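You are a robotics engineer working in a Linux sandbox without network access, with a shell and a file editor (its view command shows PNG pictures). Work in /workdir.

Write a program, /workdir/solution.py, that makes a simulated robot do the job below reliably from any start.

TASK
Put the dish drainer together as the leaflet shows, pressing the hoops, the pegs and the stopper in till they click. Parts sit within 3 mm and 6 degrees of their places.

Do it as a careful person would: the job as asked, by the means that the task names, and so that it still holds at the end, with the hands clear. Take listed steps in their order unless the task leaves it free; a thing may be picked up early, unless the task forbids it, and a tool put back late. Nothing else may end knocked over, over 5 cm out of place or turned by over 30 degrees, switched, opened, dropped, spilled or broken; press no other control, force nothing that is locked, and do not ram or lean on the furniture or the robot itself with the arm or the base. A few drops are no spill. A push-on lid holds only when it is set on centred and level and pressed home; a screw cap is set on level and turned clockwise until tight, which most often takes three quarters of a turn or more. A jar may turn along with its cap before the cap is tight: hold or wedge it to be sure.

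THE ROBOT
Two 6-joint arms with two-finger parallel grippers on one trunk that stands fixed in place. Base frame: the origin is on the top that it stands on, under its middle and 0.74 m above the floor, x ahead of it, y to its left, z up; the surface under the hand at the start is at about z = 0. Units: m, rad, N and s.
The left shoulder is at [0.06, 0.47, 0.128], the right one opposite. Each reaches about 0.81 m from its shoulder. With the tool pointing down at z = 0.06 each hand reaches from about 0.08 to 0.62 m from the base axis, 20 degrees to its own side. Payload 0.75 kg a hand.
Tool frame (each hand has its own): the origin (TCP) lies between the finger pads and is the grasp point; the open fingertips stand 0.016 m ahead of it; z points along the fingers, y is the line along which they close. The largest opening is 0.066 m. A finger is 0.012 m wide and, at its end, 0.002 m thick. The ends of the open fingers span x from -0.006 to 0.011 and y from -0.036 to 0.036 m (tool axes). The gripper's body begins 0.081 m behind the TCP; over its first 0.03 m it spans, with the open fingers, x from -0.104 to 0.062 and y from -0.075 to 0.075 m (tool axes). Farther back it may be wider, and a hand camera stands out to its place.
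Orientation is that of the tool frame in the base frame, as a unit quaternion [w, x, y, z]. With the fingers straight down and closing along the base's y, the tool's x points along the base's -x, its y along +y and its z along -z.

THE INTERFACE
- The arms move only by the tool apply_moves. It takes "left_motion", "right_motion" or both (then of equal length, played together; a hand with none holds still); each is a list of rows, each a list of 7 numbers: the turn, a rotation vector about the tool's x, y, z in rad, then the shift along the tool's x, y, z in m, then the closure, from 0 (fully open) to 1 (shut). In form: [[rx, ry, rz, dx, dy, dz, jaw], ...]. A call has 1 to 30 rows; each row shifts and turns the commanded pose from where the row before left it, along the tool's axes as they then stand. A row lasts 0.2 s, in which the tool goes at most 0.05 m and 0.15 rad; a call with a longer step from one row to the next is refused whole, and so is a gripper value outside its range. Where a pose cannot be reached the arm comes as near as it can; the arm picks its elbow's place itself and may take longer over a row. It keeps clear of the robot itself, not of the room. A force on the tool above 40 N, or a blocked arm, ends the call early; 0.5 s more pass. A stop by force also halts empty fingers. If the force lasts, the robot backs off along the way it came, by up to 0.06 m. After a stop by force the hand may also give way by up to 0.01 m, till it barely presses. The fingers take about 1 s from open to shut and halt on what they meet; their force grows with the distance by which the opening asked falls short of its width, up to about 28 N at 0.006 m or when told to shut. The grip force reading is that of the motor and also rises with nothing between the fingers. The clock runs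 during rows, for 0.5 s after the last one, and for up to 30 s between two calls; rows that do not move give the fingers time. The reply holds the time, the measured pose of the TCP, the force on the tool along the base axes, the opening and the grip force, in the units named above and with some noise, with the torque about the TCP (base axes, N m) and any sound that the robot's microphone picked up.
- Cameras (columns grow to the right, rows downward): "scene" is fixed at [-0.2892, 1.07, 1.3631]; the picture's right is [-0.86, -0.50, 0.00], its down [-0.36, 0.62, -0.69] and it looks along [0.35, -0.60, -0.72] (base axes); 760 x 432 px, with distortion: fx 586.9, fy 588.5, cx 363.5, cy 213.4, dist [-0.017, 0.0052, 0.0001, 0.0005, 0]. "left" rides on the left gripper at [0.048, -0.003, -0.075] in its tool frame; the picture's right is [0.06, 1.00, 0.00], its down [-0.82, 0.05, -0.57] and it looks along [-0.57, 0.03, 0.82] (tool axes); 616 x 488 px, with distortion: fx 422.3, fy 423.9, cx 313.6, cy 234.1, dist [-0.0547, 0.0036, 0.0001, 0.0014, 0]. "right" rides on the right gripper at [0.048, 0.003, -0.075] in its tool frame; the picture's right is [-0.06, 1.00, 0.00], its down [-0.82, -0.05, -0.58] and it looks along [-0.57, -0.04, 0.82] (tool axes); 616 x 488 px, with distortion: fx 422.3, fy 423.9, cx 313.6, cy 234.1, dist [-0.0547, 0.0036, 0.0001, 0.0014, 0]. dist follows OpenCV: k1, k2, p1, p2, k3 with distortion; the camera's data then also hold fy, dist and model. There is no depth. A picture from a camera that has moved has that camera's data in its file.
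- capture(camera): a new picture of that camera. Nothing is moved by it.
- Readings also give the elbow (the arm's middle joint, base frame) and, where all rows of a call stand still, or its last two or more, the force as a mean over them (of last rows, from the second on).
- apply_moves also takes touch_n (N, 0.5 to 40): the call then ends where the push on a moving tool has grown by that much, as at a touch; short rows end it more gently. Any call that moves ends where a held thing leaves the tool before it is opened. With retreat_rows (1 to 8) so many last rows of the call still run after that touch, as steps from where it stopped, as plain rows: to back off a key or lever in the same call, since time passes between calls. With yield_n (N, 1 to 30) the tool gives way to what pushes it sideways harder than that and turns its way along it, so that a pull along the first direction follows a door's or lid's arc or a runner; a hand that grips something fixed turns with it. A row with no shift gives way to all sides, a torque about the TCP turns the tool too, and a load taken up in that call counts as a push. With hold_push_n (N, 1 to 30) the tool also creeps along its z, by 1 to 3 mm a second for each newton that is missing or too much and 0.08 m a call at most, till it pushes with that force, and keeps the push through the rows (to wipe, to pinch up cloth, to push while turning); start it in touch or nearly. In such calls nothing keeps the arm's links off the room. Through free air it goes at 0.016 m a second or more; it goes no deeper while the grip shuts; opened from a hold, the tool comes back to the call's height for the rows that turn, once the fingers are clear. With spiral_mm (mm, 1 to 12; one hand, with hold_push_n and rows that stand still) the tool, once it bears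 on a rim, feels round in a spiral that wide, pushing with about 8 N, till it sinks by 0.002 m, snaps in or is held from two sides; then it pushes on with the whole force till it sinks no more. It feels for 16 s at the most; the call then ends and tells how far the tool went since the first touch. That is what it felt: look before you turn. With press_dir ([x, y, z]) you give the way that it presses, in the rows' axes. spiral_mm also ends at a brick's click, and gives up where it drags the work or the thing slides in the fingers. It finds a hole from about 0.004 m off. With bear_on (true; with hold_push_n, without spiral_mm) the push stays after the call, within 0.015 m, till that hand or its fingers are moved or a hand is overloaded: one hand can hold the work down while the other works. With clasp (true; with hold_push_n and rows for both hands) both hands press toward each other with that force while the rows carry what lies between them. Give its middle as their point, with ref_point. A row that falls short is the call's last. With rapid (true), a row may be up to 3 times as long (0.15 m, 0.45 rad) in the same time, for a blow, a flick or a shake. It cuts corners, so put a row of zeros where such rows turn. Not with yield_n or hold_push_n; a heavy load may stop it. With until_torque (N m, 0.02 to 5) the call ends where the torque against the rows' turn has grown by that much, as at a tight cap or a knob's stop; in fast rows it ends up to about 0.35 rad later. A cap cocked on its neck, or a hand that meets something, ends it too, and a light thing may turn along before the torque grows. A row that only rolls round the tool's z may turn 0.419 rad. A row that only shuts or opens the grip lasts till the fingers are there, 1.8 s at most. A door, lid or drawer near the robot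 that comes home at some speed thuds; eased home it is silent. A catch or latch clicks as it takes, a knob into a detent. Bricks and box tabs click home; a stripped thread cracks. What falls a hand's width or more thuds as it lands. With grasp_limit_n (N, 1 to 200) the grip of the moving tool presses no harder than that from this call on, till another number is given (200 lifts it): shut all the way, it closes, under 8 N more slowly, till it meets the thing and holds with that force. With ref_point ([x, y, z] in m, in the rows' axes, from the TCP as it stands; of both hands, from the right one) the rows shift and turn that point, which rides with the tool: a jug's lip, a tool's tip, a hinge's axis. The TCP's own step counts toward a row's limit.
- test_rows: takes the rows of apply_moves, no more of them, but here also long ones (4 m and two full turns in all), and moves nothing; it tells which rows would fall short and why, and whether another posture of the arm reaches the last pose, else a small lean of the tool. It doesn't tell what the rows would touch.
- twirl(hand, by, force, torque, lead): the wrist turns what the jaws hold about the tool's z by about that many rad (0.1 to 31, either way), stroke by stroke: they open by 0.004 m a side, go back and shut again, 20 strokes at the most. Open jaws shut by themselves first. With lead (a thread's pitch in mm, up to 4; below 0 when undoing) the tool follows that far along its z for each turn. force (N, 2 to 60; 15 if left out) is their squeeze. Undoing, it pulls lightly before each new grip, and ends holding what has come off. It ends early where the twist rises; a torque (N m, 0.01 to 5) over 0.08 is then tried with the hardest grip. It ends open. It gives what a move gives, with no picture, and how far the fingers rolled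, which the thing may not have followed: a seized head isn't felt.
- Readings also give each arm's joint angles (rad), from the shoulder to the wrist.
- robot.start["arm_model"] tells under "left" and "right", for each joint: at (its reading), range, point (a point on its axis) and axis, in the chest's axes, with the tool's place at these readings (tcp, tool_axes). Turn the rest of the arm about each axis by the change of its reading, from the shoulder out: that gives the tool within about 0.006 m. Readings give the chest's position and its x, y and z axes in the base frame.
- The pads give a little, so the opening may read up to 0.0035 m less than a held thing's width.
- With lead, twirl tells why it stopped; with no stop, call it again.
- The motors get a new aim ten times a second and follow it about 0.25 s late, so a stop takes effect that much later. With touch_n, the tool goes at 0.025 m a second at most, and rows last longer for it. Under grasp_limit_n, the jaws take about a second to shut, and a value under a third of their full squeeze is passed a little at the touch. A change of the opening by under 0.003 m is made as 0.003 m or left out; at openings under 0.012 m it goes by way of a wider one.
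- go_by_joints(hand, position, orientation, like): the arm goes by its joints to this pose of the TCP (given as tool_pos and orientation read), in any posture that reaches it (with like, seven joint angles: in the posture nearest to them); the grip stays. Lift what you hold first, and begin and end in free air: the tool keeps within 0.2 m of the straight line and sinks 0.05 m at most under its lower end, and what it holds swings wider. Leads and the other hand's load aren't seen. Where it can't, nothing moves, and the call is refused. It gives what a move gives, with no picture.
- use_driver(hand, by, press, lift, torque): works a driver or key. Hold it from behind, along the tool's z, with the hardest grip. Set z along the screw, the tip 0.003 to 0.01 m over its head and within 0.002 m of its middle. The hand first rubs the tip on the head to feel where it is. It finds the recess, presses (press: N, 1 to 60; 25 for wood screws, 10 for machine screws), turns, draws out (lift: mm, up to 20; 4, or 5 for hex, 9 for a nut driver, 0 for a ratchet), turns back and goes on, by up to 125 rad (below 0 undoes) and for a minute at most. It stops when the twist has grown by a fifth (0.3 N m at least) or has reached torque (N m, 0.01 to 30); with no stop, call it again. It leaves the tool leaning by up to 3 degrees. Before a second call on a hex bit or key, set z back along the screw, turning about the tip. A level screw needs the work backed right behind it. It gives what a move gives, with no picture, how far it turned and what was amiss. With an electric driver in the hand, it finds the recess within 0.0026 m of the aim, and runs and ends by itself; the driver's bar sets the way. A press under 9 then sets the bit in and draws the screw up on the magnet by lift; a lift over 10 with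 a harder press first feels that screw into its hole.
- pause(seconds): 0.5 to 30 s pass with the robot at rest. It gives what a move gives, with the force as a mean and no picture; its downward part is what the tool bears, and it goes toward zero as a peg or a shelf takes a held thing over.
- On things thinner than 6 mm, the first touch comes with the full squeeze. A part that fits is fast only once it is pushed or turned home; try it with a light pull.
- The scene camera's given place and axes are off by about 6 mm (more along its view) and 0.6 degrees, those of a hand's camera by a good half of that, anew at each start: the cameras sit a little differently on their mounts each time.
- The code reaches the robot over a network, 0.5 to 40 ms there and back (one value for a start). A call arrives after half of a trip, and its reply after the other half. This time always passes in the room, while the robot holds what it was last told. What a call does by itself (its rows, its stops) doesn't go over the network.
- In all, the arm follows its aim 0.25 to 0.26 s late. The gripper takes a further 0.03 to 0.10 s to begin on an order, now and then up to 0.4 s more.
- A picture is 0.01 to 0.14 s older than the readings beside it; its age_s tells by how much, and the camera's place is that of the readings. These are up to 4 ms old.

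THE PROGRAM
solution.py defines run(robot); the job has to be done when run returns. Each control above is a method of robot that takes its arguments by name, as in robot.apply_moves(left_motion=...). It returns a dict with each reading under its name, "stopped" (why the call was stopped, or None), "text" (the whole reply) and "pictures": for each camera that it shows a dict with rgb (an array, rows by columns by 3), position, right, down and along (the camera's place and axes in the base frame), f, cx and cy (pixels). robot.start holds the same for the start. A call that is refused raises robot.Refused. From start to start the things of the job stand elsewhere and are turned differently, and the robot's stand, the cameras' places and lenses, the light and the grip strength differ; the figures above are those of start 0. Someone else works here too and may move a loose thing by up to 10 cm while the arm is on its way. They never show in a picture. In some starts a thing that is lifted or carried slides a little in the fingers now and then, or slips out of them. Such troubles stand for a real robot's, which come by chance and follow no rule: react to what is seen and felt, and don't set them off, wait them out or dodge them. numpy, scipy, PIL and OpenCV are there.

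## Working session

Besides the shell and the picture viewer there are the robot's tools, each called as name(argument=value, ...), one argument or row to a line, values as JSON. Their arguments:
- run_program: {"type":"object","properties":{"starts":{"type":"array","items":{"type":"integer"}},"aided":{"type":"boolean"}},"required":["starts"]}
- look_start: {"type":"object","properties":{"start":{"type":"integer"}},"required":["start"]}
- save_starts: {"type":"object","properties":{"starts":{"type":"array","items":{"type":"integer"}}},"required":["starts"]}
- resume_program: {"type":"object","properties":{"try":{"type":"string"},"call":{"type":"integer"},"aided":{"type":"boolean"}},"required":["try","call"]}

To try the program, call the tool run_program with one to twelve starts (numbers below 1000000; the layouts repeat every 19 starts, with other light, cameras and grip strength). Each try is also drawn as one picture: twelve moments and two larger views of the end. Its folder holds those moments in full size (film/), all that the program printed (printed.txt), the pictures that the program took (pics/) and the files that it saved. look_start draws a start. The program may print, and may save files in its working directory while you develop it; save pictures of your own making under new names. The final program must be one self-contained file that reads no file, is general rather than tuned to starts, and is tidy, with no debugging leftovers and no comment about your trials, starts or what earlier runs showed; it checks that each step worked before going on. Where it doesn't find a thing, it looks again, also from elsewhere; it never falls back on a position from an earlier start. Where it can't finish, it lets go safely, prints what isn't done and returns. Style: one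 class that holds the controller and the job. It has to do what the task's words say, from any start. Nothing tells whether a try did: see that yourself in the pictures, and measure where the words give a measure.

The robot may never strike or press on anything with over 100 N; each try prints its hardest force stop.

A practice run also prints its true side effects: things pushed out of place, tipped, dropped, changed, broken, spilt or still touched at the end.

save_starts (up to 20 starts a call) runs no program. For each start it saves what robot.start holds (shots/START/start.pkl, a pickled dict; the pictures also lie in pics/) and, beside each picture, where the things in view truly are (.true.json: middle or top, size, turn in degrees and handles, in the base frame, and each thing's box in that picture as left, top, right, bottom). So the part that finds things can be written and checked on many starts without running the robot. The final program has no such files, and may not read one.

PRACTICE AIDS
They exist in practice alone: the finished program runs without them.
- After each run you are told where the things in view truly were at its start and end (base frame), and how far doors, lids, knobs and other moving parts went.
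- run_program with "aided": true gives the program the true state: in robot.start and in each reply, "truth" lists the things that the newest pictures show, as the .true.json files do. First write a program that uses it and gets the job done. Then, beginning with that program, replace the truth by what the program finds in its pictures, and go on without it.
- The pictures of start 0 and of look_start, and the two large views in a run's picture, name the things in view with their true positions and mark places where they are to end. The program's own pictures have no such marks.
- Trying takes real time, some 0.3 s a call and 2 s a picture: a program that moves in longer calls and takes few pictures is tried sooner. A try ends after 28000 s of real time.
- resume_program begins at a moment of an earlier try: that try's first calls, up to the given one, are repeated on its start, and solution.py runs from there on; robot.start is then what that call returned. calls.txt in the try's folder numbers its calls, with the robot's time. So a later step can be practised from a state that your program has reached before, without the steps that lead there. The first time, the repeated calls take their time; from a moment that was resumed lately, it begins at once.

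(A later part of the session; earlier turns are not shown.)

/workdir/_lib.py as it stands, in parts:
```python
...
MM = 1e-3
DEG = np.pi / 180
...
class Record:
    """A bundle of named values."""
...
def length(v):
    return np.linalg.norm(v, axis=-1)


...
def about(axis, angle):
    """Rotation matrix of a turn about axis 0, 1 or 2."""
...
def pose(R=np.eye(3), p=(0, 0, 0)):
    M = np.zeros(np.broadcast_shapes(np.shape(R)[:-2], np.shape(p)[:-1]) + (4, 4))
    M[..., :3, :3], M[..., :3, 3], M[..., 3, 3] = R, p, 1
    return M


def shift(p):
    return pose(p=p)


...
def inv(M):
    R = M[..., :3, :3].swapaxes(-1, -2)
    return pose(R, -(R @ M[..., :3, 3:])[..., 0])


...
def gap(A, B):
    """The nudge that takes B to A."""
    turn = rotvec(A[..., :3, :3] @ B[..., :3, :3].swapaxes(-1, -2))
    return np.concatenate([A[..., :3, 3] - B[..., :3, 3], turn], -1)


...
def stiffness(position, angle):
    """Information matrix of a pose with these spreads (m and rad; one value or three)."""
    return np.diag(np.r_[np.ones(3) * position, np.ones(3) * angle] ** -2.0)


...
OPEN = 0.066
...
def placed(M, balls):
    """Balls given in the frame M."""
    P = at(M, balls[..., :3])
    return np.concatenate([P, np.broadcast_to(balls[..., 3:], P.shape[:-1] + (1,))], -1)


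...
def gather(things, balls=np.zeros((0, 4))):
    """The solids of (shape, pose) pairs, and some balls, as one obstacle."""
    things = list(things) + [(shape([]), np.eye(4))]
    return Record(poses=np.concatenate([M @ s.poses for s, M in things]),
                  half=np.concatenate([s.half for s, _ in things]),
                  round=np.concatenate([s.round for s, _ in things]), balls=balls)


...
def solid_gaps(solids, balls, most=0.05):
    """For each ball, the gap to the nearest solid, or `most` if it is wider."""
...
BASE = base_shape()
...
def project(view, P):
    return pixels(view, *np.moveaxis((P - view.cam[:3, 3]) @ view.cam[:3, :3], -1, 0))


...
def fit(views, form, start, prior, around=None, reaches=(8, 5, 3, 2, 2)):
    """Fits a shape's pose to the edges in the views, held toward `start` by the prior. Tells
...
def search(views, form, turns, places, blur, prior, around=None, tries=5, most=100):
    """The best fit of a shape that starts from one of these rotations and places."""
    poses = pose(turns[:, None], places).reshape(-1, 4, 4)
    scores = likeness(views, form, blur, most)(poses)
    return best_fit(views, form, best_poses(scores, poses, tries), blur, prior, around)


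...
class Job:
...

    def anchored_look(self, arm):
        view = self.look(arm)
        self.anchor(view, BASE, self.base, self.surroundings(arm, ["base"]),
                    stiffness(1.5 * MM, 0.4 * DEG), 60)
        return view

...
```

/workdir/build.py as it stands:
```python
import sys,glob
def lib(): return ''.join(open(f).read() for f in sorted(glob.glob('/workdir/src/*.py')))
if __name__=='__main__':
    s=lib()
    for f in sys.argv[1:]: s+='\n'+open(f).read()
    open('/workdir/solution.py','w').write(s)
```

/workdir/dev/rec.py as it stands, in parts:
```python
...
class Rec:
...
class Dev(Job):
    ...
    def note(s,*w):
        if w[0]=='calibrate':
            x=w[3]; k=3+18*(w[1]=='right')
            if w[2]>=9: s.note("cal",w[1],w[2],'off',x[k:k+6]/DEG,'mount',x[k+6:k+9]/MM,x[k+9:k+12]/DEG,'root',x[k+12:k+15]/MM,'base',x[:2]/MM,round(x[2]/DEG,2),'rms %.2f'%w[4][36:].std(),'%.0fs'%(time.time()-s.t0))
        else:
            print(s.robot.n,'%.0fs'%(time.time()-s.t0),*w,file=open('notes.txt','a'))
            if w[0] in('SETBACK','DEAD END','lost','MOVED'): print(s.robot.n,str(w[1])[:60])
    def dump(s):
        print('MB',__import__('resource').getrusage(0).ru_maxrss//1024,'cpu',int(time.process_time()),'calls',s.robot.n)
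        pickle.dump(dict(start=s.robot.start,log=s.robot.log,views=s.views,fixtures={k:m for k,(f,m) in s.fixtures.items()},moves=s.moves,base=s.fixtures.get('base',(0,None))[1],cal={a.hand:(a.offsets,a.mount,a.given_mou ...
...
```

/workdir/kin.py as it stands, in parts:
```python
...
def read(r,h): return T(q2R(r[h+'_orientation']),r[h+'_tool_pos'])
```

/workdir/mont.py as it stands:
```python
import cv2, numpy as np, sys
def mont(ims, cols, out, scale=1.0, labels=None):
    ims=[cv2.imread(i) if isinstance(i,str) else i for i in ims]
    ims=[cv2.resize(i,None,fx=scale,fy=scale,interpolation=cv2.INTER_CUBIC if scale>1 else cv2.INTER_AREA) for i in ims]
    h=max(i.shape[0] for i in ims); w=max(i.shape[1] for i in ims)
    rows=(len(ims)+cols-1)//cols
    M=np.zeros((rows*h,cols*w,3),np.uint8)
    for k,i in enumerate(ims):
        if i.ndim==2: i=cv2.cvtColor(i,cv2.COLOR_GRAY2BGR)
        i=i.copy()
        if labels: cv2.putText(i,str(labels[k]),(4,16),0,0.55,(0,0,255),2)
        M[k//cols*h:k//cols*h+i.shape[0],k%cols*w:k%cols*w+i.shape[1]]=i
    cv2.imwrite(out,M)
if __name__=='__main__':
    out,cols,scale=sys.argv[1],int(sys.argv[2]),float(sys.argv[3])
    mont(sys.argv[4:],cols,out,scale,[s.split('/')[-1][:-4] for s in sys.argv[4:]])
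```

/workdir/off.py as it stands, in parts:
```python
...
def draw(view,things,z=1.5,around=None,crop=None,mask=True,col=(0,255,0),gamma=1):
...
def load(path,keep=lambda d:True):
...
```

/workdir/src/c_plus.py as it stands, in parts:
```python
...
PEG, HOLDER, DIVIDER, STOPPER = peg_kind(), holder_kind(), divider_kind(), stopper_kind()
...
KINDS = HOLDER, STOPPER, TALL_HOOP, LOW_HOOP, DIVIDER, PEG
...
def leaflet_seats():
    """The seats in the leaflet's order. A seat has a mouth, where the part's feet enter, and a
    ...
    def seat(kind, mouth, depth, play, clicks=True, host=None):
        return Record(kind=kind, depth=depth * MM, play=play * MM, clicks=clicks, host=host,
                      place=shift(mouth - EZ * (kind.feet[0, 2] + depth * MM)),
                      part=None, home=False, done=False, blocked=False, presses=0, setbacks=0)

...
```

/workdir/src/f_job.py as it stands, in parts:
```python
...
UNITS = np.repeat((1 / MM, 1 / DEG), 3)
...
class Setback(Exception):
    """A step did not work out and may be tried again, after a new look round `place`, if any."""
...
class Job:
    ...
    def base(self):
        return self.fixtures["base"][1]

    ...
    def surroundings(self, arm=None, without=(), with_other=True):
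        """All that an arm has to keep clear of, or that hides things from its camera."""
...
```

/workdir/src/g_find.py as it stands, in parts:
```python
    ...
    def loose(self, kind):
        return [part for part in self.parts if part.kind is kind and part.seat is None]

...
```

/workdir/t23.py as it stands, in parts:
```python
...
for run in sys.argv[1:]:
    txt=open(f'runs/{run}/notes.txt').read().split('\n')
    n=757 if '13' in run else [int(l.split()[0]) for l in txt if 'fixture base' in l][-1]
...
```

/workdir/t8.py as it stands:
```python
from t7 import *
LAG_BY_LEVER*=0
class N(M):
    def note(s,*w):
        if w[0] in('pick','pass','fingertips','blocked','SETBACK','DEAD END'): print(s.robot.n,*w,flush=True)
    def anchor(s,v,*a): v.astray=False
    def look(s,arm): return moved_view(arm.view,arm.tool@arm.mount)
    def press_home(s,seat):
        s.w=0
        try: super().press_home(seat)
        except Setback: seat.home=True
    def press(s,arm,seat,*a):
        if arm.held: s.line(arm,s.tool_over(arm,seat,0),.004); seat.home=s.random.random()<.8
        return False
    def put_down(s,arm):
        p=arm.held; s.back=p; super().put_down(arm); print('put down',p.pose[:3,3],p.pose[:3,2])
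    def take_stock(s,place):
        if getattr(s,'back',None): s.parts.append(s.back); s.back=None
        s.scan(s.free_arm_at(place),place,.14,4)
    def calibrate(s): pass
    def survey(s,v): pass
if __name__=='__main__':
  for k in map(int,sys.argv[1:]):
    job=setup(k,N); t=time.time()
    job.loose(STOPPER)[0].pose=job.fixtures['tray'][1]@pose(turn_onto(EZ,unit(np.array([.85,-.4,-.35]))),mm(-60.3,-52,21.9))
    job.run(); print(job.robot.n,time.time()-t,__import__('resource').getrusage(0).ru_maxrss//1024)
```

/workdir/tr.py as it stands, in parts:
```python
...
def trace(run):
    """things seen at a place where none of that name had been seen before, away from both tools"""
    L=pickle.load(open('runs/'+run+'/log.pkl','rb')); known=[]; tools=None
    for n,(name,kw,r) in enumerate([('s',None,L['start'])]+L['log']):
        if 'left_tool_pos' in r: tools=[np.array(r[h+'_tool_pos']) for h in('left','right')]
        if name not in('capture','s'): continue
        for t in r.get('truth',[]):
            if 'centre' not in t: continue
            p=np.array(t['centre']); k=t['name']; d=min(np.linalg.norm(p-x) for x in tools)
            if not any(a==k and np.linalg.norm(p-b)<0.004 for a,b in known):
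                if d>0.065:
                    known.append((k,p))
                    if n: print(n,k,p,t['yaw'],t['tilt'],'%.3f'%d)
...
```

```bash
cd /workdir && sed -i 's/^class N(M):/def search(*a,**k): return Record(merit=0)\nclass N(M):/' t8.py && cat > /tmp/p.py <<'EOF'
s=open('t8.py').read()
s=s.replace("def search(*a,**k): return Record(merit=0)\n","import off,mock,t7\nfor m in (off,mock,t7): m.search=lambda *a,**k: Record(merit=0)\n")
s=s.replace("if getattr(s,'back',None): s.parts.append(s.back); s.back=None","if getattr(s,'back',None): s.parts.append(s.back); s.doubts.remove(s.back); s.back=None")
open('t8.py','w').write(s)
EOF
python3 /tmp/p.py; time python3 t8.py 11 2>&1 | tail -40; ls runs runs/010* | head -60
```

```text
2 pick stopper right 1.04 w28 at [ 10.05   0.   -10.14] tilt 105
put down [ 0.33 -0.43  0.01] [-0.22 -0.93 -0.28]
19 SETBACK the stopper had to be moved into the open
19 pick stopper right 2.44 w28 at [ 10.05   0.   -10.14] tilt 105
26 pass left 1.85 w14 at [ 3.7   0.   18.41] tilt 30
52 pick peg left 0.64 w13 at [-1.06  0.   41.06] tilt 45
76 pick peg left 0.69 w13 at [-1.06  0.   41.06] tilt 45
100 pick peg right 0.62 w13 at [-1.06  0.   41.06] tilt 45
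123 pick peg right 0.31 w13 at [-1.3   0.   40.75] tilt 30
144 fingertips right 29.99999999999999 [0.46 0.01 0.12]
148 fingertips right 29.99999999999999 [0.46 0.01 0.12]
151 fingertips right 29.99999999999999 [0.46 0.01 0.12]
154 pick low hoop left 0.1 w12 at [ 0.  -1.5 37. ] tilt 0
176 pick low hoop left 0.31 w12 at [ 0.  -1.5 37. ] tilt 0
198 fingertips left 0.0 [0.33 0.08 0.1 ]
202 fingertips left 0.0 [0.35 0.08 0.1 ]
205 fingertips left 0.0 [0.31 0.09 0.1 ]
208 fingertips left 0.0 [0.33 0.08 0.1 ]
211 pick low hoop left 0.34 w12 at [ 0.  -1.5 37. ] tilt 0
233 pick low hoop left 0.89 w12 at [ 0.  -1.5 44. ] tilt 0
255 pick tall hoop left 0.1 w12 at [ 0.   1.5 57. ] tilt 0
279 fingertips left 0.0 [0.35 0.22 0.14]
283 fingertips left 0.0 [0.37 0.22 0.14]
286 fingertips left 0.0 [0.33 0.23 0.14]
289 fingertips left 0.0 [0.35 0.22 0.14]
292 pick tall hoop left 0.29 w12 at [ 0.   1.5 57. ] tilt 0
315 pick tall hoop left 0.26 w12 at [ 0.   1.5 57. ] tilt 0
336 pick holder right 0.02 w54 at [ 0.  -1.5 28. ] tilt 0
360 pick holder right 0.03 w54 at [ 0.   1.5 28. ] tilt 0
383 pick divider right 0.28 w8 at [ 0.15  0.   52.22] tilt 15
416 pick divider right 0.24 w8 at [-1.5  0.  52. ] tilt 0
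The drainer is put together.
453 30.905771255493164 138
runs:
002_start0
003_start6
004_start0
004_start6
005_start0
005_start1
006_start0
006_start1
006_start2
007_start0
007_start1
008_start0
008_start1
008_start11
008_start2
008_start3
008_start6
009_start0
009_start11
009_start2
009_start20
009_start3
009_start4
009_start5
009_start6
009_start7
009_start8
010_start10
010_start12
010_start13
010_start14
010_start15
010_start16
010_start17
010_start18
010_start30
010_start9

runs/010_start10:
calls.txt
film
film.png
log.pkl
notes.txt
pics
printed.txt
solution.py

runs/010_start12:
calls.txt
film
film.png
log.pkl
notes.txt
pics
printed.txt
solution.py

runs/010_start13:
real	0m31.510s
user	0m31.411s
sys	0m0.240s
```

```bash
cd /workdir && for r in 9 10 12 13 14 15 16 17 18 30; do echo "== $r: $(grep -m3 -E 'snap|check' runs/010_start$r/notes.txt | cut -c1-90 | tr '\n' '|')"; grep -E 'stock stopper' runs/010_start$r/notes.txt | tail -1; done
cat > t25.py <<'EOF'
from off import *
ims=[]
for run in sys.argv[1:]:
    L=pickle.load(open(f'runs/{run}/log.pkl','rb')); base=L['base']; seat=leaflet_seats()[0]; M=base@seat.place
    n=len(L['views']); 
    last=[d for d in L['views'] if sum(length(p[1][:3,3]-M[:3,3])<.004 for p in d['parts'] if p[0]=='stopper') and not any(h and h[0]=='stopper' for h in d['held'])]
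    if '13' in run: last=last[:120]
    def sc(d):
        e=inv(d['anchored'])@M; p=e[:3,3]
        return (abs(p[0]/p[2])<.6 and -.5<p[1]/p[2]<.1 and p[2]>0)*(1/length(p))*(1+ .5*(1-abs(e[2,2])))*(1+d['n']/3000)
    ns=[d['n'] for d in sorted(last,key=sc)[-14:]]
    V=load(f'runs/{run}',lambda d:d['n'] in ns)['V']
    best=[]
    for v in V:
        v.cam=v.anchored
        around=gather([(BASE,base)]+[({k.name:k for k in KINDS}[nm].form,P) for nm,P in v.parts if nm!='stopper'])
        f=fit([v],STOPPER.form,M,stiffness(1.5*MM,2*DEG),around); best.append((f.hits,v,f,around))
    _,v,f,around=max(best,key=lambda b:b[0]); u=project(v,M[:3,3])
    print(run,v.n,f.hits,round(f.share,2),gap(f.pose,M)*UNITS)
    im=draw(v,[(STOPPER.form,M)],2.5,around,(u[0]-55,u[1]-55,110,110),False); cv2.putText(im,run[4:],(3,15),0,.5,(255,255,255),1); ims.append(im)
mont(ims,5,'v/stop.png',1)
EOF
python3 t25.py 010_start{9,10,12,13,14,15,16,17,18,30}
```

```text
== 9: 170 523s    # ['heard: snap']|175 528s check [ 0.1   0.2   0.18 -0.1  -0.2  -0.  ]|206 578s    # ['heard: snap']|
800 1508s stock stopper 161 0.99 [ 0.08 -0.56 -0.15 -0.34  0.33 -0.  ]
== 10: 131 455s    # ['heard: snap']|136 461s check [ 0.67  0.06  0.35  1.    0.04 -0.  ]|163 511s    # ['heard: snap']|
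811 1572s stock stopper 125 0.98 [-0.37  0.12  0.07 -0.03  0.05  0.  ]
== 12: 118 423s    # ['heard: snap']|123 429s check [-0.15 -0.74 -0.02 -0.36 -0.89  0.  ]|153 483s    # ['heard: snap']|
795 1509s stock stopper 149 0.97 [-0.8  -0.39  0.39 -0.95 -1.04 -0.  ]
== 13: 131 449s    # ['heard: snap']|136 455s check [ 0.26 -0.02  0.19  0.31 -1.01 -0.  ]|168 512s    # ['heard: snap']|
2826 7886s stock stopper 224 0.66 [ 4.41 -8.21 -1.42 -0.72 -1.7  -0.01]
== 14: 143 458s    # ['heard: snap']|147 461s check [ 0.27  0.06  0.58  0.23 -0.18 -0.  ]|177 517s    # ['heard: snap']|
796 1452s stock stopper 154 0.99 [-0.18  0.11  0.11 -0.7  -0.9  -0.  ]
== 15: 128 443s    # ['heard: snap']|133 449s check [ 0.13 -0.08  0.5   0.26 -0.83  0.  ]|161 506s    # ['heard: snap']|
698 1345s stock stopper 138 0.97 [-1.21 -1.44 -0.35 -1.9  -0.16 -0.  ]
== 16: 134 426s    # ['heard: snap']|139 431s check [ 0.2   0.28 -0.    0.1   0.1  -0.  ]|172 492s    # ['heard: snap']|
823 1545s stock stopper 142 1.0 [ 0.37 -0.76  0.08 -0.96 -1.35  0.  ]
== 17: 173 512s    # ['heard: snap']|178 518s check [0.12 0.19 0.59 0.08 0.11 0.  ]|211 570s    # ['heard: snap']|
831 1551s stock stopper 130 0.99 [-0.7  -0.86  0.18 -1.14 -0.96 -0.  ]
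== 18: 131 441s    # ['heard: snap']|136 446s check [-0.02  0.26  0.36  0.12  0.4  -0.  ]|168 509s    # ['heard: snap']|
823 1459s stock stopper 114 0.99 [-0.21  0.08  1.06  0.13 -0.07  0.  ]
== 30: 189 562s    # ['heard: snap']|194 566s check [ 0.19 -0.08  0.65  0.04 -0.12  0.  ]|227 626s    # ['heard: snap']|
808 1590s stock stopper 75 0.99 [-0.53 -0.06  0.82 -0.33 -1.15 -0.  ]
010_start9 311 32 0.94 [-0.02 -0.27  0.1  -0.1  -0.35  0.  ]
010_start10 136 38 1.0 [ 0.67  0.05  0.36  0.97  0.06 -0.  ]
010_start12 123 35 1.0 [-0.13 -0.72 -0.02 -0.45 -0.89 -0.  ]Traceback (most recent call last):
  File "/workdir/t25.py", line 18, in <module>
    _,v,f,around=max(best,key=lambda b:b[0]); u=project(v,M[:3,3])
                 ~~~^^^^^^^^^^^^^^^^^^^^^^^^
ValueError: max() iterable argument is empty
```

```bash
cd /workdir && python3 t25.py 010_start{9,10,12,14,15,16,17,18,30}
```

```text
010_start9 311 32 0.94 [-0.02 -0.27  0.1  -0.1  -0.35  0.  ]
010_start10 136 38 1.0 [ 0.67  0.05  0.36  0.97  0.06 -0.  ]
010_start12 123 35 1.0 [-0.13 -0.72 -0.02 -0.45 -0.89 -0.  ]
010_start14 147 23 0.92 [ 0.27  0.06  0.64  0.25 -0.06 -0.  ]
010_start15 249 33 0.87 [ 0.09 -0.28  0.37  0.23 -0.12  0.  ]
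010_start16 280 35 0.97 [-0.12 -0.03  0.48 -0.27 -0.34  0.  ]
010_start17 178 32 0.97 [0.14 0.19 0.58 0.07 0.13 0.  ]
010_start18 265 35 0.97 [ 0.22 -0.23  0.22 -0.35 -0.26 -0.  ]
010_start30 334 34 1.0 [ 0.13 -0.26  0.15  0.02 -0.05  0.  ]
```

View /workdir/v/stop.png

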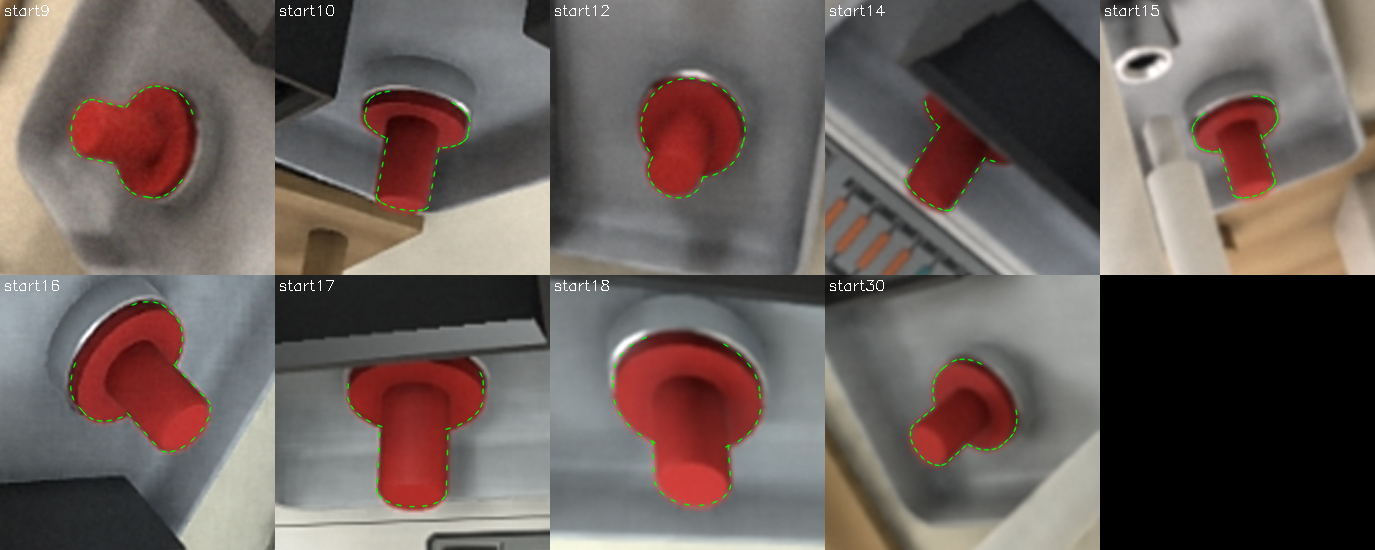

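```bash
cd /workdir && cat > dev/faults.py <<'EOF'
class Faulty(Dev):
    def setup(s):
        s.rng=np.random.default_rng(int(abs(s.robot.start['right_tool_pos'][0])*1e4)+int(abs(s.robot.start['left_tool_pos'][1])*1e4)*7+SALT)
        groups=[[0],[1,2,3,4],[5,6,7,8,9,10,11],[12,13],[14,15]]
        s.drops={int(s.rng.choice(groups[g])) for g in s.rng.choice(5,NDROP,replace=False)}
        s.shifts={int(s.rng.choice([0,12,13]))} if s.rng.random()<.6 else set()
        s.note('PLAN',s.drops,s.shifts); print('PLAN',s.drops,s.shifts)
    drops=shifts=()
    def send(s,arm,aims):
        i=s.seats.index(s.now) if getattr(s,'now',None) else -1
        if arm.held and i in s.drops and len(aims)>4 and arm.closure==1 and not arm.other.held and s.rng.random()<(.35 if s.lifting else 1):
            s.drops.remove(i); k=int(s.rng.integers(max(2,len(aims)//3),len(aims)))
            super().send(arm,aims[:k]); s.note('INJECT drop',arm.held.kind.name,arm.held.pose[:3,3]/MM)
            for c in (max(0,1-(arm.opening+.016)/OPEN),1.0):
                arm.closure=c; super().send(arm,[arm.aim]*2)
            arm.aim,arm.stopped=arm.q-arm.offsets,True
            raise Setback('injected',arm.tool[:3,3])
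        super().send(arm,aims)
    lifting=False
    def lift(s,*a):
        s.lifting=True
        try: super().lift(*a)
        finally: s.lifting=False
    def fetch(s,seat):
        i=s.seats.index(seat)
        if i in s.shifts and s.loose(seat.kind) and not any(a.held for a in s.arms):
            s.shifts.remove(i)
            for p in s.loose(seat.kind)[:1]:
                for _ in range(200):
                    a=s.rng.uniform(0,7); d=s.rng.uniform(.02,.1)
                    M=shift(np.array([np.cos(a),np.sin(a),0])*d)@p.pose@pose(p.pose[:3,:3].T@about(2,s.rng.normal(0,.3))@p.pose[:3,:3])
                    if solid_gaps(s.surroundings(without=[p,'tray','table']),placed(M,p.kind.balls)).min()>.01:
                        s.note('INJECT shift',p.kind.name,(M-p.pose)[:3,3]/MM); p.pose=M; break
        return super().fetch(seat)
SALT=0; NDROP=2
def run(robot):
    job=Faulty(Rec(robot)); job.setup()
    try: job.run()
    except Exception: traceback.print_exc(file=__import__('sys').stdout)
    finally: job.dump()
EOF
mkdir -p old/c8 && cp -r src old/c8/ && python3 build.py dev/rec.py dev/faults.py && python3 - <<'EOF'
from off import *
exec(open('dev/rec.py').read()); exec(open('dev/faults.py').read())
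import os; os.chdir('/tmp')
for k in range(19):
    j=Faulty.__new__(Faulty); j.robot=Record(start=pickle.load(open(f'/workdir/shots/{k}/start.pkl','rb')),n=0); j.t0=0; print(k,end=' '); j.setup()
EOF
```

```text
0 PLAN {3, 13} {12}
1 PLAN {0, 2} {12}
2 PLAN {8, 15} {12}
3 PLAN {8, 15} set()
4 PLAN {0, 13} set()
5 PLAN {0, 15} {0}
6 PLAN {0, 15} {13}
7 PLAN {11, 12} {13}
8 PLAN {0, 14} set()
9 PLAN {1, 15} {13}
10 PLAN {0, 4} set()
11 PLAN {0, 6} {12}
12 PLAN {0, 4} {0}
13 PLAN {11, 14} set()
14 PLAN {0, 13} {12}
15 PLAN {0, 11} {12}
16 PLAN {0, 13} {0}
17 PLAN {2, 13} set()
18 PLAN {2, 15} {12}
```

```bash
cd /workdir && python3 - <<'EOF'
s=open('dev/faults.py').read()
s=s.replace("    def send(s,arm,aims):\n","    def send(s,arm,aims):\n        if s.robot.n>1600: raise RuntimeError('too long')\n")
open('dev/faults.py','w').write(s)
EOF
python3 build.py dev/rec.py dev/faults.py; cat show.sh rng.sh
```

```text
#!/bin/bash
# show.sh run pattern-to-drop
grep -v "${2:-found\|step \|anchor\|trim\|sink}" runs/$1/notes.txt | sed -E 's/([0-9]\.[0-9]{2})[0-9]+/\1/g; s/^([0-9]+) [0-9]+s /\1 /; s/  +/ /g' | cut -c1-${3:-150}
rng () 
{ 
    awk -v a=$2 -v b=$3 '$1>=a && $1<=b' runs/$1/notes.txt | grep -v "${4:-step \|trim\|anchor}" | sed -E 's/([0-9]\.[0-9]{2})[0-9]+/\1/g; s/^([0-9]+) [0-9]+s /\1 /; s/  +/ /g' | cut -c1-${5:-140}
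}
```

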